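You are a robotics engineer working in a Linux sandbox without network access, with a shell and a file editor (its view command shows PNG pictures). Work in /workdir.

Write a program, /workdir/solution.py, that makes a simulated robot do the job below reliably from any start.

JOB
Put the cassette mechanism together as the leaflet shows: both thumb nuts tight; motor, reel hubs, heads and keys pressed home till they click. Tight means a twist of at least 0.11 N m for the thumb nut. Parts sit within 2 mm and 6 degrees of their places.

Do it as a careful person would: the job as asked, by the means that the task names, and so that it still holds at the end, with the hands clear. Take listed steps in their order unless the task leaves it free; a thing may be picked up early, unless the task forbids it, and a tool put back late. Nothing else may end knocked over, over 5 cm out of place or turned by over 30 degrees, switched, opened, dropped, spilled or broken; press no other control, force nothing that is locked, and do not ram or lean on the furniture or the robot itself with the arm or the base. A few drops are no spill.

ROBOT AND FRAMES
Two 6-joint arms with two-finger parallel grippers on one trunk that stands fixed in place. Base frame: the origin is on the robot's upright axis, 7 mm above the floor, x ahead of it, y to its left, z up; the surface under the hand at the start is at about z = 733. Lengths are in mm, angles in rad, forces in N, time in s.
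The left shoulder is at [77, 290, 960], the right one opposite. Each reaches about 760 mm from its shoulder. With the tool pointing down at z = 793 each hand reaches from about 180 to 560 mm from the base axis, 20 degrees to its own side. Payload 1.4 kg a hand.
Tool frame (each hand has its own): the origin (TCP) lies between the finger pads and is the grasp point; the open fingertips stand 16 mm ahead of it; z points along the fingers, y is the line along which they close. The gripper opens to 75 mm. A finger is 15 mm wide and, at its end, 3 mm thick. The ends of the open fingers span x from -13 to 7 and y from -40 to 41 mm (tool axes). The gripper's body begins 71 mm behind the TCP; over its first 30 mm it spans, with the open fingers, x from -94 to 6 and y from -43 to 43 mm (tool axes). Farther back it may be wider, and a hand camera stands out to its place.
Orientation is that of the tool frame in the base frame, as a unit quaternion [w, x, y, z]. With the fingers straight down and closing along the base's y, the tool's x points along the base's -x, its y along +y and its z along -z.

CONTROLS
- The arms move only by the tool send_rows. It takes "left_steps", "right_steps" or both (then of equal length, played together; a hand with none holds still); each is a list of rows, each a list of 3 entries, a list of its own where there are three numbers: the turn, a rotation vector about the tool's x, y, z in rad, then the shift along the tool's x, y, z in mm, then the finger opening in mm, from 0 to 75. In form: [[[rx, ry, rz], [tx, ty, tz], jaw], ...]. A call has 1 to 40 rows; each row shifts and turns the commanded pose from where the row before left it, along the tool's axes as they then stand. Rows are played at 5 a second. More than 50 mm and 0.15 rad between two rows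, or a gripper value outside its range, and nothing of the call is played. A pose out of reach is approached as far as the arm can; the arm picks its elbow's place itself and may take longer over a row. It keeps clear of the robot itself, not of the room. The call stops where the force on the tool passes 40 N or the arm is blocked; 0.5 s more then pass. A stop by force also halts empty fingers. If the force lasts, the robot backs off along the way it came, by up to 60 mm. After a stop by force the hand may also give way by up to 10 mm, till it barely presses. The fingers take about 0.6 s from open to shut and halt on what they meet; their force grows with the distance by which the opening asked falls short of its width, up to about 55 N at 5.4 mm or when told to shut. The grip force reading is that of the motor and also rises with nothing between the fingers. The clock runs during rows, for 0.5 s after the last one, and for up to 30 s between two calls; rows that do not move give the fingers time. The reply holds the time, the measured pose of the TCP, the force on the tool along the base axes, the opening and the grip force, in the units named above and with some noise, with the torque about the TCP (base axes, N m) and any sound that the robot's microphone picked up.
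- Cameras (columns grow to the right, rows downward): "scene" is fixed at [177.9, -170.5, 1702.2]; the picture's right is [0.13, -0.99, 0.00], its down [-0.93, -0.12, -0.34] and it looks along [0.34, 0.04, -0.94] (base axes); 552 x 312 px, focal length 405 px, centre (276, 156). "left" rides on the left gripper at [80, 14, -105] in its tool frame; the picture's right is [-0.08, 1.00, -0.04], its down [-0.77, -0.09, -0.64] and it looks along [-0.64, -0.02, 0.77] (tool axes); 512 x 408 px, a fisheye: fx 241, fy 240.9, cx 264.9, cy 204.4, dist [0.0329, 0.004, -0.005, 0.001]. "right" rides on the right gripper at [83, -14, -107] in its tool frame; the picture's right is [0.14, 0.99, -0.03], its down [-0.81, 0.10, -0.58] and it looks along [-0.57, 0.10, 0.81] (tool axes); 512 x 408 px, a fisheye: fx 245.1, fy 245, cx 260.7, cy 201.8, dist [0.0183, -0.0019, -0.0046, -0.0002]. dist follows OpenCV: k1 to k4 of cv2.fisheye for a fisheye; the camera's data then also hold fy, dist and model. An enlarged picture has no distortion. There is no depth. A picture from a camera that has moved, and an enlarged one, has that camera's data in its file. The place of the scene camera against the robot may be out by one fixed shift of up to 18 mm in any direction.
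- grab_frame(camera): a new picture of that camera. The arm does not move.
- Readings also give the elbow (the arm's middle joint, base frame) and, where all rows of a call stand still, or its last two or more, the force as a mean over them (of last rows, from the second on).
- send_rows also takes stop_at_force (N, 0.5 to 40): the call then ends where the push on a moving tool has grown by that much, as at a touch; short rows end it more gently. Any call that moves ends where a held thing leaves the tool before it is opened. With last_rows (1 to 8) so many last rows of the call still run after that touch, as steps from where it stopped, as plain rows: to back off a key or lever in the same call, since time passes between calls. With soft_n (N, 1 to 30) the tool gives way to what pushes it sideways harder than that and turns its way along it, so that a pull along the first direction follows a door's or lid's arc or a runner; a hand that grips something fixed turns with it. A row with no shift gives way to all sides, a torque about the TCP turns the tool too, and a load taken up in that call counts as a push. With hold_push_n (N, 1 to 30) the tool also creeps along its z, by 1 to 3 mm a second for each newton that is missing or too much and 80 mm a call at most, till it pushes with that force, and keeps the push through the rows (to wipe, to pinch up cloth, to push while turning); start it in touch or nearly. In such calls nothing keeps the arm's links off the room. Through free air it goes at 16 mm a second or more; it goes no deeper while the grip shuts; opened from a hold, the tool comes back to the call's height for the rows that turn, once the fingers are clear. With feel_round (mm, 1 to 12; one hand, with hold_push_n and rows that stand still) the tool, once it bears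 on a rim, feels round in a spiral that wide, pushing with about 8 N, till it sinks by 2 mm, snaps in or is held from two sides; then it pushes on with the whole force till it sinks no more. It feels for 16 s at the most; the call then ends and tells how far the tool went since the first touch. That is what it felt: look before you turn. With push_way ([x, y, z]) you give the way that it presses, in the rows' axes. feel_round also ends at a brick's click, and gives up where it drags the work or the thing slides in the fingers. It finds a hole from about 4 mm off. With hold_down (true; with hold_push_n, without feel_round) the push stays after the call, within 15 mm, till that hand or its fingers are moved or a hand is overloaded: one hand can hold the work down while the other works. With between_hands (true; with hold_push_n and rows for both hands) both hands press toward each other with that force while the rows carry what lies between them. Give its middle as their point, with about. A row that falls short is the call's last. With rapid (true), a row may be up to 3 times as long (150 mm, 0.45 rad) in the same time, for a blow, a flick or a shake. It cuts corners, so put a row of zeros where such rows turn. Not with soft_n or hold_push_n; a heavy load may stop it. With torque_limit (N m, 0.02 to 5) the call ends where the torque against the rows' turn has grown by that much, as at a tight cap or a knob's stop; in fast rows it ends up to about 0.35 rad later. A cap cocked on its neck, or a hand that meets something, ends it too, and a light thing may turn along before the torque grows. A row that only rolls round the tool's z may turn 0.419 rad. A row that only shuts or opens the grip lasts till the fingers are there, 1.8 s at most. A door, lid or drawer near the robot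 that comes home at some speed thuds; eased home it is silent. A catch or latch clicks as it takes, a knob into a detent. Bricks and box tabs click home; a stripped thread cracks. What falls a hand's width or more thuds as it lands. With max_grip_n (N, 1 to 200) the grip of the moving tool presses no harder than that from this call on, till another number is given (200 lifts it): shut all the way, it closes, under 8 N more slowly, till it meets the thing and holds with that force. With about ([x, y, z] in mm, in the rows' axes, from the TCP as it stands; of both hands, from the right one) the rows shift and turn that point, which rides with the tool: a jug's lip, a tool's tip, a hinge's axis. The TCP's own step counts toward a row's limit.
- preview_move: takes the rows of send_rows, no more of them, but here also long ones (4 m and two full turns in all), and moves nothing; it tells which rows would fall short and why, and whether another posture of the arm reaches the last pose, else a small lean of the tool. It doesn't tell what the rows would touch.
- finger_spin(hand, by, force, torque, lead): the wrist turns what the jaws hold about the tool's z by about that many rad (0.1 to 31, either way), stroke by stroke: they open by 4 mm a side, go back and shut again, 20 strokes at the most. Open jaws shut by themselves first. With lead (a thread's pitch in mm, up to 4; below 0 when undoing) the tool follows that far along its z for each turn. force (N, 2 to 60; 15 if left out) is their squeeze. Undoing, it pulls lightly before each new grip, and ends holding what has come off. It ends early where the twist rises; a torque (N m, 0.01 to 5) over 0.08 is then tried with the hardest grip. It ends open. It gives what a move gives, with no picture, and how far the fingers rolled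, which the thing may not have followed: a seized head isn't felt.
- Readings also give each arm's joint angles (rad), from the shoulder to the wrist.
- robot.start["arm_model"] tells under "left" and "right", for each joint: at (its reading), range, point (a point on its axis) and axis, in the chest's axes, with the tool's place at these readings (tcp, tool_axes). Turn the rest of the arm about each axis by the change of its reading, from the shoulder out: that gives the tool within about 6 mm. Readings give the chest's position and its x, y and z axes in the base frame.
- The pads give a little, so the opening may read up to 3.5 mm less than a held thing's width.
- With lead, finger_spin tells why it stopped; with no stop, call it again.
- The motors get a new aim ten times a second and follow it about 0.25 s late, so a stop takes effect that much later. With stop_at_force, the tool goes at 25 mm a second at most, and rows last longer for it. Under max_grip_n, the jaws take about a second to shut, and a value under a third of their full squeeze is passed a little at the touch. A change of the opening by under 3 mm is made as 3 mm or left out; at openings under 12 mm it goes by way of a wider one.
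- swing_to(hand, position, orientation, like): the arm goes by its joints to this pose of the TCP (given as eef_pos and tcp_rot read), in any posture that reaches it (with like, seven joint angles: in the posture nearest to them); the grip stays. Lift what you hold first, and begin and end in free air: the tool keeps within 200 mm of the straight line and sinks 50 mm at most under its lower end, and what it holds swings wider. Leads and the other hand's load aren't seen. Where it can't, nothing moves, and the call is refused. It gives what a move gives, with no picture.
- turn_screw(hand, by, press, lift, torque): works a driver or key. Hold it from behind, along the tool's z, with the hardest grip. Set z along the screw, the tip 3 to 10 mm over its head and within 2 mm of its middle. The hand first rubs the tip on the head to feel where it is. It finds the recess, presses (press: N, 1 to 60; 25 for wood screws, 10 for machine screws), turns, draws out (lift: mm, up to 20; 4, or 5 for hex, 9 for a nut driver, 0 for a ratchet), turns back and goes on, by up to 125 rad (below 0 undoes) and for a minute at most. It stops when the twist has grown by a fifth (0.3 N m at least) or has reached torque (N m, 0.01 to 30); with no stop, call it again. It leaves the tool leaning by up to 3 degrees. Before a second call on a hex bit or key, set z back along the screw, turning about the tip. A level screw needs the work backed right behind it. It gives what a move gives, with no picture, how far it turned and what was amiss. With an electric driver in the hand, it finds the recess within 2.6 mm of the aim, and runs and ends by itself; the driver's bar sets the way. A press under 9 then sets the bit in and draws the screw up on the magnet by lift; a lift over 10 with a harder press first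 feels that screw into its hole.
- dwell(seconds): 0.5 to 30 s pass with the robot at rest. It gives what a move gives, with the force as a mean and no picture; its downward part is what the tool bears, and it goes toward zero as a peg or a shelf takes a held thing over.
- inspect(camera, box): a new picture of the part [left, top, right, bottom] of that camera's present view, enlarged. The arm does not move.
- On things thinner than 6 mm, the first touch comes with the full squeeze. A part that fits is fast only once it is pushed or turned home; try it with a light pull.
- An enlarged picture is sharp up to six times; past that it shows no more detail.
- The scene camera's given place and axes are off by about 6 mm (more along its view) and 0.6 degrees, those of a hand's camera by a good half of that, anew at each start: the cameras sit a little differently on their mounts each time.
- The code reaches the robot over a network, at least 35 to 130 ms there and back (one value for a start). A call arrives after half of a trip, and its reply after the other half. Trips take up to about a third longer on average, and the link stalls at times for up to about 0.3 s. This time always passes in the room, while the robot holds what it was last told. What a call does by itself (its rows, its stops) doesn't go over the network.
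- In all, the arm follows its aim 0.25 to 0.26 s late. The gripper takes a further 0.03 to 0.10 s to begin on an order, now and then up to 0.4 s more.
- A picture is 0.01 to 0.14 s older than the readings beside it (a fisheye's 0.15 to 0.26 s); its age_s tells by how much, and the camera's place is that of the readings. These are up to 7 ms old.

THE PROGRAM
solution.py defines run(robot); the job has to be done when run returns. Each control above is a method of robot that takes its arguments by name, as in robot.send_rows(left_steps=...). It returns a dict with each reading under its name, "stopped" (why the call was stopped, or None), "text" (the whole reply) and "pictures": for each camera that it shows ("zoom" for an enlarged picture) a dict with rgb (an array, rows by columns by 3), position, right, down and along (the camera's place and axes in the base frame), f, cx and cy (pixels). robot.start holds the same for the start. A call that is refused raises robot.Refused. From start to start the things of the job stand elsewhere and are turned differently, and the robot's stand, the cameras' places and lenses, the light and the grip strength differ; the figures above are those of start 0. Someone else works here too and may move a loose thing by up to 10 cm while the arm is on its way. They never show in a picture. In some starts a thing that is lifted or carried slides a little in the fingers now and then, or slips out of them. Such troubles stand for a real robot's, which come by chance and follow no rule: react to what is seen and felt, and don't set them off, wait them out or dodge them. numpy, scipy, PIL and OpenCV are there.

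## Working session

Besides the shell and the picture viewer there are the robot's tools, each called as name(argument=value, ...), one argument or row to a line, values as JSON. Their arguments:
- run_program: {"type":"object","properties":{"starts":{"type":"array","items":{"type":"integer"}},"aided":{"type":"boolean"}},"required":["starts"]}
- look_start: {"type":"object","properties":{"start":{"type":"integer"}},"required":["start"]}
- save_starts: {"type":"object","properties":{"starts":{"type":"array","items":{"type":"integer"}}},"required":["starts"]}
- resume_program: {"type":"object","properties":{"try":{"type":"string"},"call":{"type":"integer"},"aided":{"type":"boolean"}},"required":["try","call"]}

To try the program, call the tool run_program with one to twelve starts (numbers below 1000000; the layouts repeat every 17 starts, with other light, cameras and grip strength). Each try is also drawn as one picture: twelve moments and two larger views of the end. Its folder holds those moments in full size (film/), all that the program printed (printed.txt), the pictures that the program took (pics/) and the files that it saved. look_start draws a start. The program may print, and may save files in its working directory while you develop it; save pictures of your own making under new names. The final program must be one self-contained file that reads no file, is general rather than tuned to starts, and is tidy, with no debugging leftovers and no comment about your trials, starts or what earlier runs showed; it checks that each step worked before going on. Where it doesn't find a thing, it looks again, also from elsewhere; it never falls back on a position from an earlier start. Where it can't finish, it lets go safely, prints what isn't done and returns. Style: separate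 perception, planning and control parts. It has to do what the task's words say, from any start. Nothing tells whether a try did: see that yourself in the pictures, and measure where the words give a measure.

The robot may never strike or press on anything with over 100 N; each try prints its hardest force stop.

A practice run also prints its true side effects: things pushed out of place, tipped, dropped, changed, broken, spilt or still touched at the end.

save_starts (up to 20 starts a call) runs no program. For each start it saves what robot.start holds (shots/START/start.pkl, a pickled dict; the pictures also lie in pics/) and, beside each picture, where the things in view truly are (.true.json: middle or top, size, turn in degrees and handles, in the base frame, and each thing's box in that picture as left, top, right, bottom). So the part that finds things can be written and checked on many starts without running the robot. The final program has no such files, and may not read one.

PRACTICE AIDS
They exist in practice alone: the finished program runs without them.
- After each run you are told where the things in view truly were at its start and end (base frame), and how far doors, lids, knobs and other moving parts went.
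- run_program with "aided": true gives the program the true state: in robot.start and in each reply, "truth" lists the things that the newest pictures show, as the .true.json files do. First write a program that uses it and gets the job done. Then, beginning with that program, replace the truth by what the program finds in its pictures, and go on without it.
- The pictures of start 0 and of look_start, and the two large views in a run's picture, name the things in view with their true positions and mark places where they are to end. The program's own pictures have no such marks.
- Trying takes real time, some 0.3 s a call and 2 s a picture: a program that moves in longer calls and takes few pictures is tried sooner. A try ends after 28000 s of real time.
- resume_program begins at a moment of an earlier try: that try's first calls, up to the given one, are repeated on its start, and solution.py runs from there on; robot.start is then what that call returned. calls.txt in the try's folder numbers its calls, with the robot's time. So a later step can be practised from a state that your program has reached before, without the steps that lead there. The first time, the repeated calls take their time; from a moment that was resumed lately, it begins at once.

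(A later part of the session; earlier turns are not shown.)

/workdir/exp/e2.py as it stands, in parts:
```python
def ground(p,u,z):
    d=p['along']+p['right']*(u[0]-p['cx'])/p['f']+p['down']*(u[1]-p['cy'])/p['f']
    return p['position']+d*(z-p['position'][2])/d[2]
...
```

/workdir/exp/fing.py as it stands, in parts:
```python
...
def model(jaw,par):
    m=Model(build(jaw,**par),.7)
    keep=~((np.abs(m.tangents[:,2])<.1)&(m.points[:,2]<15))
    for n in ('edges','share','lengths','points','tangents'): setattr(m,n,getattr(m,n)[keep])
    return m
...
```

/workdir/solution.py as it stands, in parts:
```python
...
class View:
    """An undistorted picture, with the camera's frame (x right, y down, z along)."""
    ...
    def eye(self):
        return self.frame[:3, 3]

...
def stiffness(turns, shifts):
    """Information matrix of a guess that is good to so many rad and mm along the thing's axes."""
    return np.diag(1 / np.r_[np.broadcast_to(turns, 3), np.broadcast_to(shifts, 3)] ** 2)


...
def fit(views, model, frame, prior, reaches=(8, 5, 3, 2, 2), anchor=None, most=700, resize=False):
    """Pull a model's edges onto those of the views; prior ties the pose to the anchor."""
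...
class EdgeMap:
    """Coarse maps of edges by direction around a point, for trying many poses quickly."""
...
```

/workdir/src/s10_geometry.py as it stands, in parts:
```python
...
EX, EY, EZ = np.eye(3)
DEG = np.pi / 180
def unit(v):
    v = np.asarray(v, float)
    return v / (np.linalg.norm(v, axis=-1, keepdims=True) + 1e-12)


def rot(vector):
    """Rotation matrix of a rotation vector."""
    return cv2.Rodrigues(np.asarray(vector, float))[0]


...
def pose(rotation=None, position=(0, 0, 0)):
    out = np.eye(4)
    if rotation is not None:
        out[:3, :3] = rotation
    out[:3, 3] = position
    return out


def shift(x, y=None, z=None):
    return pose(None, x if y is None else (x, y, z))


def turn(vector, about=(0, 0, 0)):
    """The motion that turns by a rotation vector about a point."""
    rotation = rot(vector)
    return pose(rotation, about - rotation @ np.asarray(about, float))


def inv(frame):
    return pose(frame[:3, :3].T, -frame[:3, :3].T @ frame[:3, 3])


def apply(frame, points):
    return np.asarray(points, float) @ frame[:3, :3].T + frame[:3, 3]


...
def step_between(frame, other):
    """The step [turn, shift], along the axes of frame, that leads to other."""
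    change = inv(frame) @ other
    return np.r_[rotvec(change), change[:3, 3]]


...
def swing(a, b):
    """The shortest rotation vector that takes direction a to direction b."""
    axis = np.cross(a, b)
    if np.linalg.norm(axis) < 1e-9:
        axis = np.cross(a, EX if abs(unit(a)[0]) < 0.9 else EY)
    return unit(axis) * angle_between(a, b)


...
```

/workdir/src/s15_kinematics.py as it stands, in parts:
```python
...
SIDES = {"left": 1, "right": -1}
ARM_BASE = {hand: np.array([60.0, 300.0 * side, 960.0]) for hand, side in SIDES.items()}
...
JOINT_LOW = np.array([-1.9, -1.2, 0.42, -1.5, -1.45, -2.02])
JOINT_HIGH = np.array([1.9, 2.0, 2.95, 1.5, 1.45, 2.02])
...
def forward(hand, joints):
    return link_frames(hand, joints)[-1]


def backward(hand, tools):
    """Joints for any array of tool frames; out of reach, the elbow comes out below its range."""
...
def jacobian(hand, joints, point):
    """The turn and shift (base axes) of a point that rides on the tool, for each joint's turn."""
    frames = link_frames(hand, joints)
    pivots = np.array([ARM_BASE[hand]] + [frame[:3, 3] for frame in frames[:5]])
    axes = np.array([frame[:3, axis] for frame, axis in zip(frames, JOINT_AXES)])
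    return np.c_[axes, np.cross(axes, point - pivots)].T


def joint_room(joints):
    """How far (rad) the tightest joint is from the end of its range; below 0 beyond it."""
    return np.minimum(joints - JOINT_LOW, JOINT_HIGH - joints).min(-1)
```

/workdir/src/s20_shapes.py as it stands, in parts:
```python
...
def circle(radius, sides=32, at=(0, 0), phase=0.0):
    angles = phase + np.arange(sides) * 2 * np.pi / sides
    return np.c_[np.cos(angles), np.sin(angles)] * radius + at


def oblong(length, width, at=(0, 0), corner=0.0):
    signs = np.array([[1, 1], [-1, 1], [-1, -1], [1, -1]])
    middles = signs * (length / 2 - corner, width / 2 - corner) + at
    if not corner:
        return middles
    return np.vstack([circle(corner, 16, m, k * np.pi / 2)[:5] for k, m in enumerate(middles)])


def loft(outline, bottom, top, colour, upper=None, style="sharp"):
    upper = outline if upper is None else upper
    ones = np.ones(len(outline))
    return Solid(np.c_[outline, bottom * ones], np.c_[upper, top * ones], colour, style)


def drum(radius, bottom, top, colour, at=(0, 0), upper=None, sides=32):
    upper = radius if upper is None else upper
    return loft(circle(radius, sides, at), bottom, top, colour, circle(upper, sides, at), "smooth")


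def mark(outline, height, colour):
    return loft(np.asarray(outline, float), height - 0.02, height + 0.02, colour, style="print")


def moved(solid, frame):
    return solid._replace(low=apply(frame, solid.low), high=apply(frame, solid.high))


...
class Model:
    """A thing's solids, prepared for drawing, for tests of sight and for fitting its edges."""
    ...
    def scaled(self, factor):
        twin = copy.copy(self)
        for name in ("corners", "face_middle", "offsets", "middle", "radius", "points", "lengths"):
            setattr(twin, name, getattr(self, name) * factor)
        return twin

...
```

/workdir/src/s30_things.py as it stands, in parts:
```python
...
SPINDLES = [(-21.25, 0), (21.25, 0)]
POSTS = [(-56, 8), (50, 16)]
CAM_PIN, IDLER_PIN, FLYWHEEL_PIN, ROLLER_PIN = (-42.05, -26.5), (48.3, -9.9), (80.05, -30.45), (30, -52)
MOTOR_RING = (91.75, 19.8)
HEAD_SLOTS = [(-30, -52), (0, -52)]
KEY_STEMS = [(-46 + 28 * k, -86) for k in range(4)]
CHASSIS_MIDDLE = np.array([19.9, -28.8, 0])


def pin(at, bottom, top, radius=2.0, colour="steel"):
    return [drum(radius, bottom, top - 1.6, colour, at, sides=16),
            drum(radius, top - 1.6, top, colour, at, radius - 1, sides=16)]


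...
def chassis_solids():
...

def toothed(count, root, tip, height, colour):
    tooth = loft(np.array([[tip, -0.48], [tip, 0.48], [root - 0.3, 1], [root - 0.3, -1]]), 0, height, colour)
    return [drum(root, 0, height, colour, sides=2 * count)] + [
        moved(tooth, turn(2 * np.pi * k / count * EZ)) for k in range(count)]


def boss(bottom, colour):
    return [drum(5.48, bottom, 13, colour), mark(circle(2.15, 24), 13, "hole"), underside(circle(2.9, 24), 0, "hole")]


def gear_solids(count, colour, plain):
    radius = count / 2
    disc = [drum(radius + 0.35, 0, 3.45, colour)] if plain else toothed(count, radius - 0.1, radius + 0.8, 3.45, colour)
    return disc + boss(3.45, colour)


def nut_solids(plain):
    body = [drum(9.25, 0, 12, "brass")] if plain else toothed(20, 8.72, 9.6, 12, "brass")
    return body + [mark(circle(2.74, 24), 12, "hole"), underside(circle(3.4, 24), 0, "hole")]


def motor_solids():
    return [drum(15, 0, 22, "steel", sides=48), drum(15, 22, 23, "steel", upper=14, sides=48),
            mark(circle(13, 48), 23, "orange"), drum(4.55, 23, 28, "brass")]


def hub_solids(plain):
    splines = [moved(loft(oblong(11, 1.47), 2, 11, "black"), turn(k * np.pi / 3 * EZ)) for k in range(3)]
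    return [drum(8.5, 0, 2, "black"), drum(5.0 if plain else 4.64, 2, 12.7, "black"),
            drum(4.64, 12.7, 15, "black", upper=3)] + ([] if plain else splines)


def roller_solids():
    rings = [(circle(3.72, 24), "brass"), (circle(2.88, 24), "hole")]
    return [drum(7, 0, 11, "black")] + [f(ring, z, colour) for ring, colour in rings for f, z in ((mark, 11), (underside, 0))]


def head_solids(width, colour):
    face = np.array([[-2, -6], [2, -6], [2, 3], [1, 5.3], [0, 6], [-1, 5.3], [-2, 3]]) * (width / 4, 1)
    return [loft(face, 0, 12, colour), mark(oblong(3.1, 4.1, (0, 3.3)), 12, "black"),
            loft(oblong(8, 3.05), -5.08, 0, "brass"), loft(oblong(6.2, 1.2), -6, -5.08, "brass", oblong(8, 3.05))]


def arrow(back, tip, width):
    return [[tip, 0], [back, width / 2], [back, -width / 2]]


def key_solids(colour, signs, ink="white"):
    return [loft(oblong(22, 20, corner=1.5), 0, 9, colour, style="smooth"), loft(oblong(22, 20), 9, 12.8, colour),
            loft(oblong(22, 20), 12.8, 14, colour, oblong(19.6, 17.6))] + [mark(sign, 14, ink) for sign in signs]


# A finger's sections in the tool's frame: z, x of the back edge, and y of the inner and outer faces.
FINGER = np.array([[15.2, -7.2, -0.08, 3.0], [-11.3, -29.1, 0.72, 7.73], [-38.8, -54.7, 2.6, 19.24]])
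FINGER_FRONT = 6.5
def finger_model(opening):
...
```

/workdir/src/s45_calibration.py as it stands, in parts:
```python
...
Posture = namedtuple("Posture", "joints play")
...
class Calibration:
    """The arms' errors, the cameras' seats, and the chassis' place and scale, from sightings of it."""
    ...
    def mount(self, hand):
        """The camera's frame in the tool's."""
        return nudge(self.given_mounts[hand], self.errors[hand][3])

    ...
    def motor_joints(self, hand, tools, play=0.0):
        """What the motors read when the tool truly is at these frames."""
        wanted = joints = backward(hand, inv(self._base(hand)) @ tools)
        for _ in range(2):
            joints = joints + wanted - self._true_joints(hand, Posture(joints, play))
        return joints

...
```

```bash
cd /workdir; python3 - <<'E'
p='src/s30_things.py'; s=open(p).read()
s=s.replace('''def toothed(count''','''def board_solids():
    solids = [loft(oblong(*BOARD_SIZE, BOARD_MIDDLE), TABLE_TOP, BOARD_TOP, "green")]
    for signs in itertools.product((1, -1), repeat=2):
        for size, at in (((16.3, 8.5), (85.85, 74.55)), ((8.5, 16.3), (100.26, 60.05))):
            solids.append(loft(oblong(*size, CHASSIS_MIDDLE[:2] + np.multiply(at, signs)), BOARD_TOP, -1.9, "wood"))
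    solids += [loft(oblong(16.3, 16.3, (x, -30), 2.4), BOARD_TOP, -1, "wood", style="smooth") for x in (184.6, 244.2)]
    for at in ((-299, 27), (-227, 28), (-150, 28), (-289, -48), (-224, -48)):
        solids += pin(at, BOARD_TOP, -2.5, 1.8)
    return solids


def toothed(count''')
s=s.replace('''CHASSIS_MIDDLE = np.array([19.9, -28.8, 0])
''','''CHASSIS_MIDDLE = np.array([19.9, -28.8, 0])
BOARD_MIDDLE, BOARD_SIZE = np.array([19.5, -57.5]), np.array([715, 301])
BOARD_TOP, TABLE_TOP = -8, -17
''')
s=s.replace('''def nut_solids(plain):''','''def flywheel_solids():
    return [drum(27, 0, 6, "steel", sides=64)] + boss(6, "steel")


def deck_solids():
    holes = [circle(4.44, 24, at) for at in SPINDLES] + [circle(2.9, 24, at) for at in POSTS]
    return [loft(oblong(130, 58, (-3, -5), 4), 0, 2, "steel", style="smooth"),
            loft(oblong(25.6, 4.8, (0, 21.5)), 2, 10, "steel"),
            mark(oblong(14, 20, (0, -1)), 2, "orange")] + [mark(hole, 2, "hole") for hole in holes]


def nut_solids(plain):''')
s=s.replace('''# A finger's sections''','''def grip(axis, middle, size):
    """The fingers close along this axis of the part, on two opposite faces of a box (flat for a drum)."""
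    return Grip(axis, np.array(middle, float), np.array(size, float))


Grip = namedtuple("Grip", "axis middle size")


class Kind:
    """A sort of part. repeats: how often its looks repeat in one turn (0: always); rests: the
    directions, in its own axes, that can point down when it lies by itself; lean: by how many
    degrees it may be set down askew and still fall onto the face meant."""

    def __init__(self, name, scale, solids, grips, repeats=0, plain=None, rests=(), lean=20):
        self.name, self.repeats, self.lean = name, repeats, lean
        self.round = repeats not in (1, 2)
        self.model = Model(solids, 0.6 if len(grips) < 3 or "head" in name else 1.5).scaled(scale)
        self.plain = Model(plain, 0.6).scaled(scale) if plain else self.model
        self.grips = [Grip(axis, middle * scale, size * scale) for axis, middle, size in grips]
        self.rests = unit([-EZ, *rests])


def catalogue(scale):
    def gear(name, count, colour):
        grips = [grip(1, (0, 0, 8.25), (0, 11, 9.5)), grip(1, (0, 0, 1.7), (0, count + 1.4, 3.4))]
        return Kind(name, scale, gear_solids(count, colour, False), grips, count, gear_solids(count, colour, True),
                    [EZ, (9.5, 0, count / 2 - 4.8)], 30)

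    def head(name, width, colour):
        grips = [grip(0, (0, -1.5, 6), (width, 9, 12)), grip(1, (0, 0, 6), (0, 12, 12)), grip(2, (0, 0, 3), (6, 1, 18))]
        return Kind(name, scale, head_solids(width, colour), grips, 1, rests=[EX, -EX, -EY, EZ, EY])

    def key(name, repeats, *looks):
        grips = [grip(0, (0, 0, 6.4), (22, 17, 12.8)), grip(1, (0, 0, 6.4), (19, 20, 12.8))]
        return Kind(name, scale, key_solids(*looks), grips, repeats, rests=[EX, -EX, EY, -EY, EZ], lean=10)

    kinds = [
        gear("reel gear", 34, "white"), gear("idler gear", 18, "blue"), gear("cam gear", 28, "yellow"),
        Kind("motor", scale, motor_solids(), [grip(1, (0, 0, 14), (0, 30, 16))], rests=[EX]),
        Kind("flywheel", scale, flywheel_solids(), [grip(1, (0, 0, 9.5), (0, 11, 7)), grip(1, (0, 0, 3), (0, 54, 6))],
             rests=[EZ, (7, 0, 21.5)], lean=30),
        Kind("deck plate", scale, deck_solids(), [grip(0, (0, 21.5, 6), (25.6, 4.8, 8)),
             grip(1, (0, 21.5, 6), (25.6, 4.8, 8)), grip(1, (-3, -5, 1), (120, 58, 2))], 1, lean=0),
        Kind("thumb nut", scale, nut_solids(False), [grip(1, (0, 0, 6), (0, 19.1, 12))], 20, nut_solids(True), [EX, EZ]),
        Kind("reel hub", scale, hub_solids(False), [grip(1, (0, 0, 7.3), (0, 10.3, 10.6))], 6, hub_solids(True),
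             [(10.7, 0, 3.9)], 30),
        head("erase head", 10, "maroon"), head("play head", 15, "steel"),
        Kind("pinch roller", scale, roller_solids(), [grip(1, (0, 0, 5.5), (0, 14, 11))], rests=[EX], lean=30),
        key("record key", 2, "red", [circle(4.03, 24)]), key("play key", 1, "green", [arrow(-3.68, 4.59, 9.28)]),
        key("wind key", 1, "steel", [arrow(-6.05, 0, 8.15), arrow(0, 6.05, 8.15)]),
        key("stop key", 2, "white", [oblong(7, 7)], "black")]
    return {kind.name: kind for kind in kinds}


# Where a part goes. entry: the height of its foot when it first meets the seat; slack: how far off
# it may be there and still be guided in; hold: "loose", "click" or "thread".
Seat = namedtuple("Seat", "kind place entry slack hold")


def seats(key_order, scale):
    """The places of all parts, in the leaflet's order."""
    rows = [("reel gear", at, 0, 27.3, 1.9, "loose") for at in SPINDLES]
    rows += [("idler gear", IDLER_PIN, 0, 13.6, 1.9, "loose"), ("cam gear", CAM_PIN, 0, 13.6, 1.9, "loose"),
             ("motor", MOTOR_RING, 0, 7, 1.2, "click"), ("flywheel", FLYWHEEL_PIN, 0, 13.6, 1.9, "loose"),
             ("deck plate", (0, 0), 14.75, 25.9, 1.5, "loose")]
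    rows += [("thumb nut", at, 16.75, 25.9, 1.9, "thread") for at in POSTS]
    rows += [("reel hub", at, 17, 27.3, 1.5, "click") for at in SPINDLES]
    rows += [(name, at, 8.1, 14.1, 1.0, "click") for name, at in zip(("erase head", "play head"), HEAD_SLOTS)]
    rows += [("pinch roller", ROLLER_PIN, 8.1, 20.3, 1.9, "loose")]
    rows += [(name, at, 3, 11.45, 1.2, "click") for name, at in zip(key_order, KEY_STEMS)][::-1]
    return [Seat(name, np.r_[at, foot] * scale, entry * scale, slack, hold) for name, at, foot, entry, slack, hold in rows]


# A finger's sections''')
open(p,'w').write(s)
E
cat > /tmp/a.py <<'E'
exec(open('/workdir/tools/load.py').read())
t=time.time(); K=catalogue(.95); print(time.time()-t)
for k in K.values(): print(k.name,len(k.model.points),len(k.plain.points),len(k.model.normals))
t=time.time(); finger_model(30); print(time.time()-t)
t=time.time(); m=Model(board_solids()+chassis_solids(),1.5); print(time.time()-t,len(m.points),len(m.normals))
E
python3 /tmp/a.py; sed -n 1,30p runs/012_start8/calls.txt | cut -c1-250; cat exp/e5.py
```

```text
0.1880805492401123
reel gear 1844 1264 360
idler gear 1300 1072 232
cam gear 1640 1200 312
motor 2624 2624 184
flywheel 1712 1712 152
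deck plate 748 748 138
thumb nut 1568 880 214
reel hub 1198 1248 120
erase head 428 428 27
play head 456 456 27
pinch roller 848 848 138
record key 808 808 60
play key 807 807 39
wind key 836 836 44
stop key 808 808 40
0.0028192996978759766
0.1623244285583496 8404 794
1 1.8 s send_rows
2 4.2 s send_rows
3 4.9 s send_rows
4 5.7 s send_rows
5 6.5 s send_rows
6 7.2 s send_rows
7 8.0 s send_rows
8 8.8 s send_rows
9 9.6 s send_rows
10 10.3 s send_rows
11 11.1 s send_rows
12 11.9 s send_rows
13 12.7 s send_rows
14 13.4 s send_rows
15 14.2 s send_rows
16 15.0 s send_rows
17 15.7 s send_rows
18 16.5 s send_rows
19 17.3 s send_rows
20 18.1 s send_rows
21 18.8 s send_rows
22 19.6 s send_rows
23 20.4 s send_rows
24 21.1 s send_rows
25 21.9 s send_rows
26 22.7 s send_rows
27 23.5 s send_rows
28 24.2 s send_rows
29 25.0 s send_rows
30 25.8 s send_rows
def run(robot):
    b=B(robot); h='right'; out={}
    b.go('left',tool([330,330,1040.],-0.35,0.45))
    T0=tool([450,-230,800.],0.2,0.3,0,0.4); b.go(h,T0,jaw=0,tail=3); q0=backward(h,T0)
    def P(qs,tag,**k):
        b.play(h,list(forward(h,np.array(qs))),**k)
        out.setdefault(tag,[]).append((qs[-1],backward(h,b.T(h)),b.r[h+'_joint angles'],b.r[h+'_contact_force'],b.r[h+'_wrist_torque'],b.r['time']))
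    d=np.array([1,-1,1,-1,1,1])*DEG
    for a in list(np.arange(0,1.01,.1))+list(np.arange(.9,-1.01,-.1))+list(np.arange(-.95,.5,.05)): P([q0+a*d],'steps')
    for rep in range(6):
        for sg in (1,-1):
            P([q0+sg*a*d for a in (1,2,2,1.5,1,.5,.2,0,0)],'same')
    for n in (1,3,8): P([q0]*n,'creep')
    for rep in range(4):
        P([q0+a*d*(-1)**(k//2+rep) for k,a in enumerate(np.repeat(np.linspace(.6,0,18),2))],'dither')
    for k in range(8):
        P([q0+(a+.03*k)*d for a in (1,1.5,1.5,1,.5,.2,0,0)],'learn')
    z=[t for t in robot.start['truth'] if t['name']=='deck plate'][0]['foot_top_z'][0]-10
    dn=lambda z: backward(h,pose(T0[:3,:3],[450,-230,z]))
    print(robot.preview_move(right_steps=[[[0,0,0],list(T0[:3,:3].T@[-20,8,0]),0]]*16)['text'])
    for zz in np.arange(798,z-50,-3):
        P([dn(zz)]*2,'press')
        if b.r[h+'_contact_force'][2]>25: break
    for zz in np.arange(zz,800,5): P([dn(zz)]*2,'press')
    print(b.r['text'])
    pickle.dump(out,open('log.pkl','wb'))
```

```bash
cd /workdir; python3 - <<'E'
p='src/s30_things.py'; s=open(p).read()
a=s.index('def grip(axis'); b=s.index('# Where a part goes.')
s=s[:a]+'''# The fingers close along an axis of the part, on opposite faces of a box (a flat one for a drum).
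# With flanged, the part widens under the box, so that they have to stay above its foot.
Grip = namedtuple("Grip", "axis middle size flanged", defaults=[False])


class Kind:
    """A sort of part. repeats: how often its looks repeat in one turn (0: always). stands: the
    directions, in its own axes, that may point down when it is set down; rests: others that may when it
    has fallen; lean: by how many degrees it may be let go askew and still fall onto the face meant."""

    def __init__(self, name, scale, solids, grips, repeats=0, plain=None, stands=(-EZ,), rests=(), lean=20):
        self.name, self.repeats, self.lean = name, repeats, lean
        self.round = repeats not in (1, 2)
        self.model = Model(solids, 0.6).scaled(scale)
        self.plain = Model(plain, 0.6).scaled(scale) if plain else self.model
        self.grips = [g._replace(middle=np.multiply(g.middle, scale), size=np.multiply(g.size, scale)) for g in grips]
        self.stands, self.rests = unit(stands), unit([*stands, *rests])
        count = 24 if self.round else repeats
        self.twins = np.array([turn(2 * np.pi * k / count * EZ) for k in range(count)])

    def resting(self, down, yaw, ground):
        """Its frame when it lies that way up, with its middle over a point of the ground."""
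        frame = pose(rot(yaw * EZ) @ rot(swing(down, -EZ)), ground) @ shift(-self.model.middle)
        return shift(0, 0, ground[2] - self.foot(frame)) @ frame

    def foot(self, frame):
        return apply(frame, self.plain.corners)[:, 2].min()


def catalogue(scale):
    def gear(name, count, colour):
        grips = [Grip(1, (0, 0, 8.25), (0, 11, 9.5), True), Grip(1, (0, 0, 1.7), (0, count + 1.4, 3.4))]
        return Kind(name, scale, gear_solids(count, colour, False), grips, count, gear_solids(count, colour, True),
                    rests=[EZ, (9.5, 0, count / 2 - 4.8)], lean=50)

    def head(name, width, colour):
        grips = [Grip(0, (0, -1.5, 6), (width, 9, 12)), Grip(1, (0, 0, 6), (0, 12, 12)), Grip(2, (0, 0, 3), (6, 1, 18))]
        return Kind(name, scale, head_solids(width, colour), grips, 1, stands=[EX, -EX, -EY], rests=[EZ, EY])

    def key(name, repeats, *looks):
        grips = [Grip(0, (0, 0, 6.4), (22, 17, 12.8)), Grip(1, (0, 0, 6.4), (19, 20, 12.8))]
        return Kind(name, scale, key_solids(*looks), grips, repeats, stands=[-EZ, EX, -EX, EY, -EY], rests=[EZ])

    kinds = [
        gear("reel gear", 34, "white"), gear("idler gear", 18, "blue"), gear("cam gear", 28, "yellow"),
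        Kind("motor", scale, motor_solids(), [Grip(1, (0, 0, 15), (0, 30, 14))], rests=[EX]),
        Kind("flywheel", scale, flywheel_solids(),
             [Grip(1, (0, 0, 9.5), (0, 11, 7), True), Grip(1, (0, 0, 3), (0, 54, 6))], rests=[EZ, (7, 0, 21.5)], lean=50),
        Kind("deck plate", scale, deck_solids(), [Grip(k, (0, 21.5, 6), (25.6, 4.8, 8), True) for k in (0, 1)], 1, lean=0),
        Kind("thumb nut", scale, nut_solids(False), [Grip(1, (0, 0, 6), (0, 19.1, 12))], 20, nut_solids(True),
             stands=[-EZ, EX], rests=[EZ]),
        Kind("reel hub", scale, hub_solids(False), [Grip(1, (0, 0, 7.3), (0, 10.3, 10.6), True)], 6, hub_solids(True),
             rests=[(10.7, 0, 3.9)], lean=30),
        head("erase head", 10, "maroon"), head("play head", 15, "steel"),
        Kind("pinch roller", scale, roller_solids(), [Grip(1, (0, 0, 5.5), (0, 14, 11))], rests=[EX], lean=30),
        key("record key", 2, "red", [circle(4.03, 24)]), key("play key", 1, "green", [arrow(-3.68, 4.59, 9.28)]),
        key("wind key", 1, "steel", [arrow(-6.05, 0, 8.15), arrow(0, 6.05, 8.15)]),
        key("stop key", 2, "white", [oblong(7, 7)], "black")]
    return {kind.name: kind for kind in kinds}


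'''+s[b:]
s+='''class Part:
    """One part, where it was last seen. seat: where it has been fitted, or None while it is loose."""

    def __init__(self, kind, frame):
        self.kind, self.frame, self.seat = kind, frame, None

    @property
    def middle(self):
        return apply(self.frame, self.kind.model.middle)


class Bench:
    """What is known of the work: the board with the chassis, the leaflet and the parts."""

    def __init__(self, frame, scale, leaflet=None):
        self.frame, self.scale, self.leaflet = frame, scale, leaflet
        self.chassis = Model(chassis_solids(), 1.2).scaled(scale)
        self.board = Model(board_solids(), 3).scaled(scale)
        self.board_top, self.table_top = frame[2, 3] + scale * np.array([BOARD_TOP, TABLE_TOP])
        self.kinds = catalogue(scale)
        self.parts = []

    def beyond_board(self, points):
        """How far the points lie outside the board's outline (below 0: inside)."""
        local = apply(inv(self.frame), points)[..., :2] - BOARD_MIDDLE * self.scale
        return (np.abs(local) - BOARD_SIZE * self.scale / 2).max(-1)

    def things(self, without=None):
        """Model and frame of everything on the bench."""
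        return [(self.board, self.frame), (self.chassis, self.frame)] + [
            (part.kind.plain, part.frame) for part in self.parts if part is not without]


'''
open(p,'w').write(s)
E
cat > src/s60_planning.py <<'E'
# =====================================================================================
# PLANNING: free room, routes and places to look from
# =====================================================================================

PLATFORM = loft(oblong(240, 860, (50, 0)), 790, 870, "black")  # the plate that carries the arms
LEAFLET_SIZE = np.array([420, 300])


def finger_points():
    """Points on the shut fingers in the tool's frame; the last column tells how each moves as they open."""
    points = []
    for z in np.r_[np.arange(16, -12, -3.5), np.arange(-12, -40, -4.5)]:
        back, inner, outer = (np.interp(-z, -FINGER[:, 0], FINGER[:, k]) for k in (1, 2, 3))
        across = np.linspace(back, FINGER_FRONT, 5)
        section = [(x, outer) for x in across] + [(x, inner) for x in (across if z > 15 else across[::4])]
        points += [(x, side * y, z, 1, side / 2) for x, y in section for side in (1, -1)]
    return np.array(points, np.float32)


def body_points(camera):
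    """Points on the gripper's body, the wrist and the camera, in the same form."""
    points = [(x, y, z) for x in np.linspace(-94, 6, 6) for y in np.linspace(-43, 43, 5) for z in (-71, -101)
              if x in (-94, 6) or abs(y) == 43]
    points += [(x, y, z) for x, y in circle(38, 6, (-44, 0)) for z in (-135, -170, -205)]
    points += [camera + corner for corner in itertools.product((-11, 11), repeat=3)]
    points += [camera + (x, 0, -12) for x in (-30, -55)]
    return np.c_[points, np.ones(len(points)), np.zeros(len(points))].astype(np.float32)


def placed(frames, points, openings=0.0):
    """Such points for an array of frames, as x, y and z arrays."""
    columns = np.concatenate([frames[:, :3], frames[:, :3, 1:2] * np.reshape(openings, (-1, 1, 1))], 2)
    return np.swapaxes(columns.astype(np.float32), 0, 1) @ points.T


class Room:
    """Maps of how high things stand, each thing widened by a tight, an easy or a wide margin."""

    CORNER, SIZE = np.array([40, -760]), (960, 1520)
    FINGERS = finger_points()

    def __init__(self, bench, calibration, without=None):
        self.bench, self.calibration = bench, calibration
        self.bodies = {hand: body_points(calibration.mount(hand)[:3, 3]) for hand in SIDES}
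        solids = [moved(solid, frame) for model, frame in bench.things(without) for solid in model.solids]
        self.heights = np.full(self.SIZE, bench.table_top, np.float32)
        self._paint(self.heights, solids + self._leaflet_steps())
        self.tight, self.easy = (cv2.dilate(self.heights, cv2.getStructuringElement(cv2.MORPH_ELLIPSE, (n, n)))
                                 for n in (3, 7))
        self.wide = self.heights.copy()
        self._paint(self.wide, [PLATFORM])
        self.wide = cv2.dilate(self.wide, np.ones((21, 21), np.uint8))
        self.transit = np.maximum(self.wide, np.float32(bench.board_top + 24))

    def _leaflet_steps(self):
        """The leaning leaflet as a stair that stands a little before it, with its prop behind."""
        width, height = LEAFLET_SIZE + 16
        strips = [moved(loft(oblong(width, 6, (0, y)), -4, 3, "white"), self.bench.leaflet) for y in range(3, height, 6)]
        behind = 80 * unit(self.bench.leaflet[:3, 1] * (1, 1, 0))
        return strips + [strips[-1]._replace(low=strips[-1].low + behind)]

    def _paint(self, heights, solids):
        for corners in sorted((np.vstack([s.low, s.high]) for s in solids), key=lambda c: c[:, 2].max()):
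            hull = cv2.convexHull(np.round((corners[:, 1::-1] - self.CORNER[::-1]) * 16).astype(np.int32))
            cv2.fillConvexPoly(heights, hull, float(corners[:, 2].max()), shift=4)

    def level(self, heights, x, y):
        rows = np.clip(x - np.float32(self.CORNER[0] - 0.5), 0, self.SIZE[0] - 1).astype(np.int32)
        columns = np.clip(y - np.float32(self.CORNER[1] - 0.5), 0, self.SIZE[1] - 1).astype(np.int32)
        return heights.ravel()[rows * self.SIZE[1] + columns]

    def clearance(self, heights, tools, points, openings=0.0):
        """For each tool frame, the least height of the points over a map."""
        openings, least = np.broadcast_to(openings, len(tools)), [np.zeros(0)]
        for k in range(0, len(tools), 1500):
            x, y, z = placed(tools[k:k + 1500], points, openings[k:k + 1500])
            least.append((z - self.level(heights, x, y)).min(1))
        return np.concatenate(least)

    def roomy(self, tools, widths):
        """Whether the fingers can open generously there."""
        return self.clearance(self.easy, tools, self.FINGERS, widths + EASY_GAP) > TIP_CLEARANCE

    def pose_costs(self, hand, tools, widths):
        """How awkward it is to come straight down to each tool frame; inf where it can't be done."""
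        shape = tools.shape[:-2]
        tools, widths = tools.reshape(-1, 4, 4), np.broadcast_to(widths, shape).ravel()
        costs = np.zeros(len(tools))
        left = np.flatnonzero((tools[:, 2, 2] < -0.5) & (tools[:, 1, 3] * SIDES[hand] > -230))
        left = left[self.clearance(self.tight, tools[left], self.FINGERS[:20], widths[left] + TIGHT_GAP) > TIP_CLEARANCE]
        for rise in (0, 45):
            room = joint_room(self.calibration.motor_joints(hand, shift(0, 0, rise) @ tools[left]))
            costs[left] += 0.06 / np.maximum(room, 0.02)
            left = left[room > 0.03]
        body = self.clearance(self.wide, tools[left], self.bodies[hand])
        costs[left] += 5 / np.maximum(body, 3)
        left = left[body > 4]
        left = left[self.clearance(self.tight, tools[left], self.FINGERS, widths[left] + TIGHT_GAP) > TIP_CLEARANCE]
        result = np.full(len(tools), np.inf)
        result[left] = costs[left] + 3 * (1 + tools[left, 2, 2]) + 1.5 * ~self.roomy(tools[left], widths[left])
        return result.reshape(shape)

    def passable(self, hand, corners, points, opening):
        """Whether the arm keeps clear on straight joint moves through these postures."""
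        joints = np.vstack([np.linspace(a, b, 2 + int(np.abs(b - a).max() / 0.02)) for a, b in zip(corners, corners[1:])])
        tools = self.calibration.tool(hand, Posture(joints, 0.0))
        clear = self.clearance(self.transit, tools, points, opening)
        gone = np.r_[0, np.cumsum(np.linalg.norm(np.diff(tools[:, :2, 3], axis=0), axis=1))]
        needed = np.minimum(np.minimum(clear[0] + 0.7 * gone, clear[-1] + 0.7 * (gone[-1] - gone)) - 3, 14)
        return (clear > needed).all()

    def route(self, hand, start, goal, opening, load=()):
        """Postures to go through from start to goal; load: the corners of what is held, in the tool's frame."""
        points = np.vstack([self.FINGERS[::3], self.bodies[hand]] + [np.r_[corner, 1, 0] for corner in load])
        ends = forward(hand, np.array([start, goal]))
        inward = unit((ARM_BASE[hand] - ends[:, :3, 3]) * (1, 1, 0))
        for rise, retreat in ((0, 0), (20, 0), (40, 0), (70, 0), (40, 50), (70, 90), (120, 0), (120, 90), (190, 0), (190, 130)):
            raised = ends.copy()
            raised[:, 2, 3] = np.maximum(ends[:, 2, 3], ends[:, 2, 3].min() + rise)
            raised[:, :3, 3] += inward * np.clip(ends[:, :1, 3] - 400, 0, retreat)
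            vias = list(np.clip(backward(hand, raised), JOINT_LOW + 0.02, JOINT_HIGH - 0.02))
            halfway = (vias[0] + vias[1]) / 2
            for middle in ([], [halfway + (0, -0.1, 0.08, 0, 0, 0)], [halfway + (0, -0.3, 0.3, 0, 0, 0)]):
                corners = [start, vias[0], *middle, vias[1], goal]
                if joint_room(np.array(corners[1:-1])).min() > 0 and self.passable(hand, corners, points, opening):
                    return corners[1:]
        return None

    def free_spots(self, count):
        """Points spread over the bare board, within easy reach of an arm."""
        bare = (np.abs(self.heights - self.bench.board_top) < 0.5).astype(np.uint8)
        space = cv2.distanceTransform(bare, cv2.DIST_L2, 3)[::8, ::8]
        spots = np.argwhere(space > 26) * 8 + self.CORNER
        reach = np.array([np.linalg.norm(spots - base[:2], axis=1) for base in ARM_BASE.values()])
        worth = np.minimum(space[space > 26], 80) - 0.1 * reach.max(0) - np.maximum(reach.min(0) - 480, 0)
        worth -= np.maximum(260 - spots[:, 0], 0)
        chosen, apart = [], np.full(len(spots), 90.0)
        for _ in range(min(count, len(spots))):
            chosen.append(spots[np.argmax(worth + 1.5 * apart)])
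            apart = np.minimum(apart, np.linalg.norm(spots - chosen[-1], axis=1))
        return [np.r_[spot, self.bench.board_top] for spot in chosen]

    def lies_free(self, kind, frame):
        """Whether a part would touch nothing but the board there."""
        low, high = kind.plain.corners.min(0), kind.plain.corners.max(0)
        grid = np.stack(np.meshgrid(*[np.linspace(a, b, 2 + int((b - a) / 14)) for a, b in zip(low, high)]), -1)
        x, y, _ = apply(frame, grid.reshape(-1, 3)).T
        return np.abs(self.level(self.wide, x, y) - self.bench.board_top).max() < 0.5


class Lookouts:
    """A stock of safe postures above the bench, from which to choose where a hand's camera looks from."""

    BEST_SIGHT = unit([0, -0.35, 1])  # in the camera's frame, clear of the fingers

    def __init__(self, hand, room):
        draw = np.random.default_rng(1).uniform
        count = 12000
        joints = draw((-1.5, -0.6, 0.7, 0, -0.7, -1.7), (1.5, 1.3, 2.6, 0, 0.7, 1.7), (count, 6))
        joints[:, 3] = np.pi - draw(-0.3, 1.1, count) - joints[:, 1] - joints[:, 2]
        tools = room.calibration.tool(hand, Posture(joints, 0.0))
        height, aside = tools[:, 2, 3] - room.bench.board_top, tools[:, 1, 3] * SIDES[hand]
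        good = np.flatnonzero((joint_room(joints) > 0.1) & (height < 260) & (aside > -120) & (aside < 470)
                              & (tools[:, 0, 3] > 220))
        points = np.vstack([room.FINGERS[::3], room.bodies[hand]])
        good = good[room.clearance(cv2.dilate(room.transit, np.ones((51, 51), np.uint8)), tools[good], points, 75) > 45]
        self.joints, self.cameras = joints[good], tools[good] @ room.calibration.mount(hand)

    def sight(self, points):
        """For each lookout and point: its distance, the sine of the view's slope, its angle off the best line."""
        rays = np.reshape(points, (1, -1, 3)) - self.cameras[:, None, :3, 3]
        distance = np.linalg.norm(rays, axis=2)
        along = (rays * (self.cameras[:, None, :3, :3] @ self.BEST_SIGHT)).sum(2) / distance
        return distance, -rays[..., 2] / distance, np.arccos(np.clip(along, -1, 1))

    def costs(self, point, distance):
        """How poorly each lookout shows a point from about that far."""
        away, slope, off = (column[:, 0] for column in self.sight(point))
        return (np.log(away / distance) / 0.25) ** 2 + (off / 0.3) ** 4 + (np.maximum(0.75 - slope, 0) / 0.12) ** 2


# =====================================================================================
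# PLANNING: how to take a part, and where to
# =====================================================================================

EASY_GAP, TIGHT_GAP = 10.0, 4.5  # how much wider than a part the fingers open
TIP_CLEARANCE = 0.8
REGRASP_COST = 6.0

# grasp: the tool in the part's frame; goal: the part's frame where it is let go, or None for its seat.
Carry = namedtuple("Carry", "hand grasp width opening goal cost")


class Grasps:
    """The ways to hold a kind of part, by grip and side, by angle round the closing line, and by place on the pads."""

    STEP = 10 * DEG
    ON_PAD = np.array([(x, 0, 16 - depth) for x in (-4, -0.5, 3) for depth in (0.5, 2, 3.5, 5)])

    def __init__(self, kind):
        frames, costs, widths = [], [], []
        for grip, side in itertools.product(kind.grips, (1,) if kind.round else (1, -1)):
            closing = side * np.eye(3)[grip.axis]
            along = np.array([rot(angle * closing) @ (EX if grip.axis == 2 else -EZ)
                              for angle in np.arange(0, 2 * np.pi - 1e-6, self.STEP)])
            rotations = np.stack([np.cross(closing, along), np.broadcast_to(closing, along.shape), along], -1)
            tools = np.array([[pose(r, grip.middle - r @ place) for place in self.ON_PAD] for r in rotations])
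            frames.append(tools)
            costs.append(self._costs(grip, tools))
            widths.append(np.full(tools.shape[:2], grip.size[grip.axis]))
        self.frames, self.costs, self.widths = np.array(frames), np.array(costs), np.array(widths)

    @staticmethod
    def _costs(grip, tools):
        """Grasps cost the more, the less of the grip's faces the pads cover."""
        spread = np.array(list(itertools.product(np.linspace(-0.45, 0.45, 10), repeat=2)))
        face = grip.middle + np.insert(spread, grip.axis, 0, 1) * grip.size
        x, _, z = np.moveaxis((face - tools[..., None, :3, 3]) @ tools[..., :3, :3], -1, 0)
        covered = np.clip(np.minimum(np.minimum(15.5 - z, FINGER_FRONT - x), x + 8.5) / 2, 0, 1).mean(-1)
        extent = np.linalg.norm(np.delete(grip.size, grip.axis)) * covered ** (0.7 if grip.size.min() > 2 else 1)
        costs = np.where(extent > 0.7, 10 / np.maximum(extent, 0.7), np.inf)
        if grip.flanged:
            lowest = placed(tools.reshape(-1, 4, 4), Room.FINGERS)[2].min(1).reshape(costs.shape)
            costs[lowest < grip.middle[2] - grip.size[2] / 2 + TIP_CLEARANCE] = np.inf
        return costs


class CarryPlanner:
    """Finds the next carry on a part's cheapest way to its seat, by way of the board where needed."""

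    def __init__(self, room, kind, seat_frame):
        self.room, self.kind, self.grasps = room, kind, Grasps(kind)
        self.to_seat = self._holding(seat_frame[None])[0][0]
        self.stops = None

    def _holding(self, frames):
        """Cost, by frame, hand and grasp, of holding the part there; and as which of its twins."""
        usable = np.isfinite(self.grasps.costs)
        costs = np.full((len(frames), len(SIDES)) + usable.shape, np.inf, np.float32)
        twins = np.zeros(costs.shape, np.uint8)
        batch = max(1, 48 // len(self.kind.twins))
        for k in range(0, len(frames), batch):
            tools = (frames[k:k + batch, None] @ self.kind.twins)[:, :, None] @ self.grasps.frames[usable]
            for h, hand in enumerate(SIDES):
                each = self.room.pose_costs(hand, tools, self.grasps.widths[usable])
                costs[k:k + batch, h][:, usable], twins[k:k + batch, h][:, usable] = each.min(1), each.argmin(1)
        return costs, twins

    def _survey_stops(self):
        """For each hand and grasp, the best way to set the part down so that it gets to its seat later."""
        kind = self.kind
        frames = np.array([frame for spot in self.room.free_spots(10) for down in kind.stands
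                           for yaw in np.arange(0, 360, 360 if kind.round and down[2] else 60 if kind.round else 20)
                           for frame in [kind.resting(down, yaw * DEG, spot)] if self.room.lies_free(kind, frame)])
        frames = frames.reshape(-1, 4, 4)
        holding, twins = self._holding(frames)
        setting, leans = holding.copy(), np.zeros(holding.shape, np.int8)
        most = int(kind.lean * DEG / Grasps.STEP + 0.01)
        for lean in range(-most, most + 1):
            askew = np.roll(holding, -lean, 3) + 0.4 * lean ** 2 ** 0.5 if lean > 0 else np.roll(holding, -lean, 3) + 0.4 * abs(lean) ** 2 ** 0.5
            leans[askew < setting], setting = lean, np.minimum(setting, askew)
        onward, totals = self.to_seat, setting
        for _ in range(3):
            worth = (holding + (self.grasps.costs + onward).astype(np.float32)).min((1, 2, 3, 4), keepdims=True)
            totals = setting + worth + REGRASP_COST
            onward = np.minimum(self.to_seat, totals.min(0, initial=np.inf))
        self.stops = frames, twins, leans, totals

    def plan(self, frame, avoid=()):
        """The best carry from where the part lies, or None; avoid: (hand, tool frame) of picks that failed."""
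        taking, twins = (array[0] for array in self._holding(frame[None]))
        grasps = self.kind.twins[twins] @ self.grasps.frames
        taking = taking + self.grasps.costs
        for hand, tool in avoid:
            h = list(SIDES).index(hand)
            taking[h] += 4 * (np.abs((frame @ grasps[h] - tool)[..., :3, :3]).max((-1, -2)) < 0.3)
        totals = taking + self.to_seat
        if totals.min() > 2.2 * REGRASP_COST:
            if self.stops is None:
                self._survey_stops()
            totals = np.minimum(totals, taking + self.stops[3].min(0, initial=np.inf))
        best = np.unravel_index(totals.argmin(), totals.shape)
        if not np.isfinite(totals[best]):
            return None
        width = self.grasps.widths[best[1:]]
        gap = EASY_GAP if self.room.roomy((frame @ grasps[best])[None], width)[0] else TIGHT_GAP
        goal = None if taking[best] + self.to_seat[best] <= totals[best] else self._stop(*best) @ inv(grasps[best])
        return Carry(list(SIDES)[best[0]], grasps[best], width, width + gap, goal, totals[best])

    def _stop(self, hand, grip, angle, place):
        """The tool's frame where a part held like this is best let go."""
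        frames, twins, leans, totals = self.stops
        stop = totals[:, hand, grip, angle, place].argmin()
        angle = (angle + int(leans[stop, hand, grip, angle, place])) % totals.shape[3]
        return frames[stop] @ self.kind.twins[twins[stop, hand, grip, angle, place]] @ self.grasps.frames[grip, angle, place]


E
sed -i 's/askew = np.roll(holding, -lean, 3) + 0.4 \* lean.*$/askew = np.roll(holding, -lean, 3) + np.float32(0.5 * abs(lean) ** 1.4)/' src/s60_planning.py
cat > src/s70_arm.py <<'E'
# =====================================================================================
# CONTROL: one arm
# =====================================================================================


class Setback(Exception):
    """A step didn't go as planned; it may be tried again."""


def read_tool(reply, hand):
    w, x, y, z = reply[f"{hand}_tcp_rot"]
    return pose(Rotation.from_quat([x, y, z, w]).as_matrix(), reply[f"{hand}_eef_pos"])


class Arm:
    """Drives an arm by its joints, making up for their friction and play, and pushes through their springs."""

    LAG = DEG * np.array([0.13, 0.42, 0.25, 0.15, 0.27, 0.23])  # how far friction keeps a joint behind
    DEAD_BAND = LAG + np.abs(Calibration.USUAL[2])
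    STIFFNESS = np.array([80, 80, 80, 10, 10, 10.0])  # N m a radian

    def __init__(self, robot, hand, calibration):
        self.robot, self.hand, self.calibration = robot, hand, calibration
        self.opening, self.play, self.clicked = 75.0, np.zeros(6), False
        self._read(robot.start)
        self.command = self.joints

    def _read(self, reply):
        self.read_tool = read_tool(reply, self.hand)
        self.joints = backward(self.hand, self.read_tool)
        self.width = reply[f"{self.hand}_gripper_width"]
        self.force = np.array(reply[f"{self.hand}_contact_force"])
        self.torque = np.array(reply[f"{self.hand}_wrist_torque"])
        self.clicked |= "click" in reply["text"]

    @property
    def posture(self):
        return Posture(self.joints, self.play)

    @property
    def tool(self):
        return self.calibration.tool(self.hand, self.posture)

    def _rows(self, target):
        """Rows that take the command to these joints."""
        for count in itertools.count(1):
            frames = forward(self.hand, np.linspace(self.command, target, count + 1))
            steps = np.array([step_between(a, b) for a, b in zip(frames, frames[1:])])
            if np.linalg.norm(steps[:, :3], axis=1).max() < 0.145 and np.linalg.norm(steps[:, 3:], axis=1).max() < 45:
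                self.play = np.clip(self.play + (target - self.command) / self.DEAD_BAND, -1, 1)
                self.command = target
                return [[step[:3].tolist(), step[3:].tolist(), float(self.opening)] for step in steps]

    def follow(self, postures, **options):
        """Command these joints one after the other."""
        rows = [row for posture in postures for row in self._rows(posture)]
        for k in range(0, len(rows), 40):
            reply = self.robot.send_rows(**{f"{self.hand}_steps": rows[k:k + 40]}, **options)
            self._read(reply)
            if reply["stopped"]:
                self.command = self.joints + self.play * self.LAG
                raise Setback(f"the {self.hand} arm was stopped: {reply['stopped']}")

    def _trim(self):
        """In free air, what the joints miss beyond their lag tells how the command has drifted."""
        drift = self.joints + self.play * self.LAG - self.command
        self.command = self.command + drift - np.clip(0.4 * drift, -0.15 * DEG, 0.15 * DEG)

    def go(self, postures):
        """Move through free air and come to rest."""
        self.follow(list(postures) + [postures[-1]] * 2)
        self._trim()

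    def joints_for(self, tool):
        return self.calibration.motor_joints(self.hand, tool)

    def descent(self, tool, height, pace=2.0):
        """Commands that bring the tool straight down to a frame, each joint arriving from a known side."""
        heights = np.r_[np.arange(0, min(height, 3 * pace), pace), np.arange(3 * pace, height - 1, 4 * pace), height][::-1]
        tools = np.array([shift(0, 0, h) @ tool for h in heights])
        change = self.joints_for(tools[-1]) - self.joints_for(tools[0])
        way = np.where(change > -0.005 * DEG * height, 1.0, -1.0)
        line = self.calibration.motor_joints(self.hand, tools, way) + way * self.LAG
        run_up = line[0] - way * np.maximum(2 * self.DEAD_BAND + 0.2 * DEG - np.abs(change), 0)
        return [run_up, run_up] + list(line)

    def ascent(self, height):
        tool = self.tool
        return [self.joints_for(shift(0, 0, h) @ tool) for h in np.linspace(0, height, 2 + int(height / 9))[1:]]

    def pushing(self, point, force, twist=0.0):
        """The change of command that presses down at a point (N) and turns clockwise about it (N m)."""
        moves = jacobian(self.hand, self.joints, apply(self.read_tool @ inv(self.tool), point))
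        down = self.read_tool[:3, :3] @ self.tool[:3, :3].T @ -EZ
        torques = np.r_[twist * down, force * down / 1000] @ moves
        return torques * (1 / self.STIFFNESS + self.calibration.errors[self.hand][1]) + self.LAG * np.tanh(
            torques / (self.STIFFNESS * self.LAG))

    def set_fingers(self, opening, **options):
        self.opening = min(opening, 75.0)
        self.follow([self.command] * 2, **options)


E
cat > src/s50_looking.py <<'E'
# =====================================================================================
# PERCEPTION: taking pictures; finding the fingers, the board and the chassis
# =====================================================================================


def camera_frame(picture):
    left, _, right = np.linalg.svd(np.c_[picture["right"], picture["down"], picture["along"]])
    return pose(left @ right, picture["position"])


def fisheye_pixels(lens, points):
    """Where points in the camera's frame lie in its plain picture."""
    x, y, z = np.moveaxis(points, -1, 0)
    aside = np.hypot(x, y) + 1e-9
    angle = np.arctan2(aside, z)
    spread = angle * np.polyval(np.r_[lens["dist"][::-1], 1], np.minimum(angle, 1.5) ** 2) / aside
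    return np.stack([lens["cx"] + lens["f"] * spread * x, lens["cy"] + lens["fy"] * spread * y], -1)


class Camera:
    """A hand's camera."""

    BODY = Model([loft(oblong(100, 110, (-44, 0)), -101, -58, "black", style="hidden")])

    def __init__(self, robot, arm):
        self.robot, self.arm = robot, arm
        self.lens = robot.start["pictures"][arm.hand]

    @property
    def frame(self):
        return self.arm.tool @ self.arm.calibration.mount(self.arm.hand)

    def whole(self):
        return self.robot.grab_frame(camera=self.arm.hand)["pictures"][self.arm.hand]

    def view(self, point, radius):
        """An enlarged view of what lies within radius of a point."""
        frame = self.frame
        local = apply(inv(frame), point)
        size = np.array(self.lens["rgb"].shape[1::-1])
        half = np.clip(self.lens["f"] * np.arctan(radius / np.linalg.norm(local)), size[0] / 12, 150)
        middle = np.clip(fisheye_pixels(self.lens, local), half + (40, 0), size - half - (40, 0))
        box = [int(edge) for edge in np.r_[middle - half, middle + half]]
        view = View(self.robot.inspect(camera=self.arm.hand, box=box)["pictures"]["zoom"], frame)
        view.screens = [(finger_model(self.arm.width), self.arm.tool, 0.8), (self.BODY, self.arm.tool, 0)]
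        return view


def find_fingers(view, tool, opening):
    """Fit the fingers as their own camera sees them."""
    view.screens = []
    model = finger_model(opening)
    edges = EdgeMap(view, apply(tool, model.middle), 0.9)
    guesses = edges.best(model, [shift(view.frame[:3, 2] * depth) @ tool for depth in np.arange(-12, 13, 3)], 16, 3)
    return max((fit([view], model, guess, stiffness(0.006, 6), anchor=tool) for _, guess in guesses),
               key=lambda result: result.support)


def find_board(pictures):
    """The chassis' frame, roughly, from where the green board lies in fisheye pictures."""
    cell, level = 5.0, 745.0
    steps = np.arange(-750, 750, cell)
    points = np.stack(np.broadcast_arrays(450 + steps, steps[:, None], level), -1)
    total, count = np.zeros((2,) + points.shape[:2], np.float32)
    for picture in pictures:
        local = apply(inv(camera_frame(picture)), points)
        colours = cv2.remap(picture["rgb"].astype(np.float32), fisheye_pixels(picture, local).astype(np.float32), None,
                            cv2.INTER_LINEAR)
        seen = (colours.sum(2) > 90) & (local[..., 2] > 50)
        green = np.log((colours[..., 1] + 10) / (colours[..., 0] + 10))
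        total += np.clip(green - np.median(green[seen]), 0, 0.25) * seen
        count += seen
    green, found = total / np.maximum(count, 1), []
    for degrees in range(-75, 76, 2):
        warp = cv2.getRotationMatrix2D((len(steps) / 2,) * 2, degrees, 1)
        turned = cv2.warpAffine(green, warp, green.shape)
        board, around, chassis = (cv2.boxFilter(turned, -1, (int(a / cell) | 1, int(b / cell) | 1), normalize=False)
                                  for a, b in ((290, 695), (370, 775), (135, 185)))
        _, score, _, where = cv2.minMaxLoc(2 * board - around - 2 * chassis)
        middle = points[0, 0] + np.r_[cv2.invertAffineTransform(warp) @ (*where, 1) * cell, -BOARD_TOP]
        found.append((score, pose(rot((degrees - 90) * DEG * EZ), middle) @ shift(*-BOARD_MIDDLE, 0)))
    return max(found, key=lambda pair: pair[0])[1]


def find_chassis(view, model, guess):
    """Fit the chassis near a guess; failing that, search widely around it."""
    reaches = (15, 10, 7, 5, 3, 2, 2)
    result = fit([view], model, guess, stiffness(0.03, 10), reaches)
    if result.support > 0.6:
        return result
    edges = EdgeMap(view, apply(guess, model.middle), 3)
    guesses = [guess @ turn(degrees * DEG * EZ, model.middle) @ shift(0, 0, rise)
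               for degrees in range(-15, 16, 3) for rise in range(-30, 31, 15)]
    return max([result] + [fit([view], model, frame, stiffness(0.06, 15), reaches)
                           for _, frame in edges.best(model, guesses, 30, 4)], key=lambda result: result.support)


E
grep -h "reach\|short\|stopped" runs/*/printed.txt | sort | uniq -c | sort -rn | head -8 | cut -c1-400; tail -22 runs/010_start0/printed.txt | cut -c1-300
```

```text
      3 right hand would fall short: row 14, 15, 16 (row 14: the arm would meet the robot's body; short by 22.0 mm and 0.0 rad; no clear posture reaches the last pose from here)
      1 taken dict_keys(['stopped', 'text', 'taken', 'pictures']) 0.8710479736328125
      1 right hand would fall short: row 1 (row 1: joint 4 at its end (1 is at the shoulder); short by 305.0 mm and 0.0 rad; no clear posture reaches the last pose from here)
      1 dict_keys(['stopped', 'text', 'time', 'left_eef_pos', 'left_tcp_rot', 'left_contact_force', 'left_mean force', 'left_wrist_torque', 'left_gripper_width', 'left_finger_force', 'left_joint angles', 'left_elbow', 'right_eef_pos', 'right_tcp_rot', 'right_contact_force', 'right_mean force', 'right_wrist_torque', 'right_gripper_width', 'right_finger_force', 'right_joint angles', 'right_elbow', "
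      1 1.68 times; it has an f, cx and cy of its own dict_keys(['stopped', 'text', '1.68 times; it has an f, cx and cy of its own', 'pictures']) 0.7994680404663086
      1 1.06 times; it has an f, cx and cy of its own dict_keys(['stopped', 'text', '1.06 times; it has an f, cx and cy of its own', 'pictures']) 0.5683152675628662
      1 0.49 times; it has an f, cx and cy of its own dict_keys(['stopped', 'text', '0.49 times; it has an f, cx and cy of its own', 'pictures']) 0.562075138092041
right hand would fall short: row 14, 15, 16 (row 14: the arm would meet the robot's body; short by 22.0 mm and 0.0 rad; no clear posture reaches the last pose from here)
time: 176.9
left_eef_pos: [326.6, 330.2, 1039.3]
left_tcp_rot: [0.215, 0.167, 0.961, -0.035]
left_contact_force: [0.8, 0.2, 0.0]
left_wrist_torque: [0.06, 0.0, 0.02]
left_gripper_width: 75.0
left_finger_force: 0.1
left_joint angles: [-0.168, -0.202, 0.0, 1.778, 1.173, 1.365, -0.471]
left_elbow: [27.0, 294.0, 1219.1]
right_eef_pos: [451.3, -229.1, 792.8]
right_tcp_rot: [0.14, 0.099, 0.984, 0.046]
right_contact_force: [0.0, 0.3, -0.4]
right_wrist_torque: [0.02, -0.05, 0.08]
right_gripper_width: 0.0
right_finger_force: 42.2
right_joint angles: [0.133, 0.571, 0.0, 1.864, 0.412, 1.546, 0.335]
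right_elbow: [220.9, -278.0, 1182.0]
right joints allow a turn about the tool's z of: [1.745, -2.443]
chest position: [0.1, 0.2, 960.0]
chest axes: [[1.0, 0.0, 0.0], [0.0, 1.0, 0.0], [0.0, 0.0, 1.0]]
```

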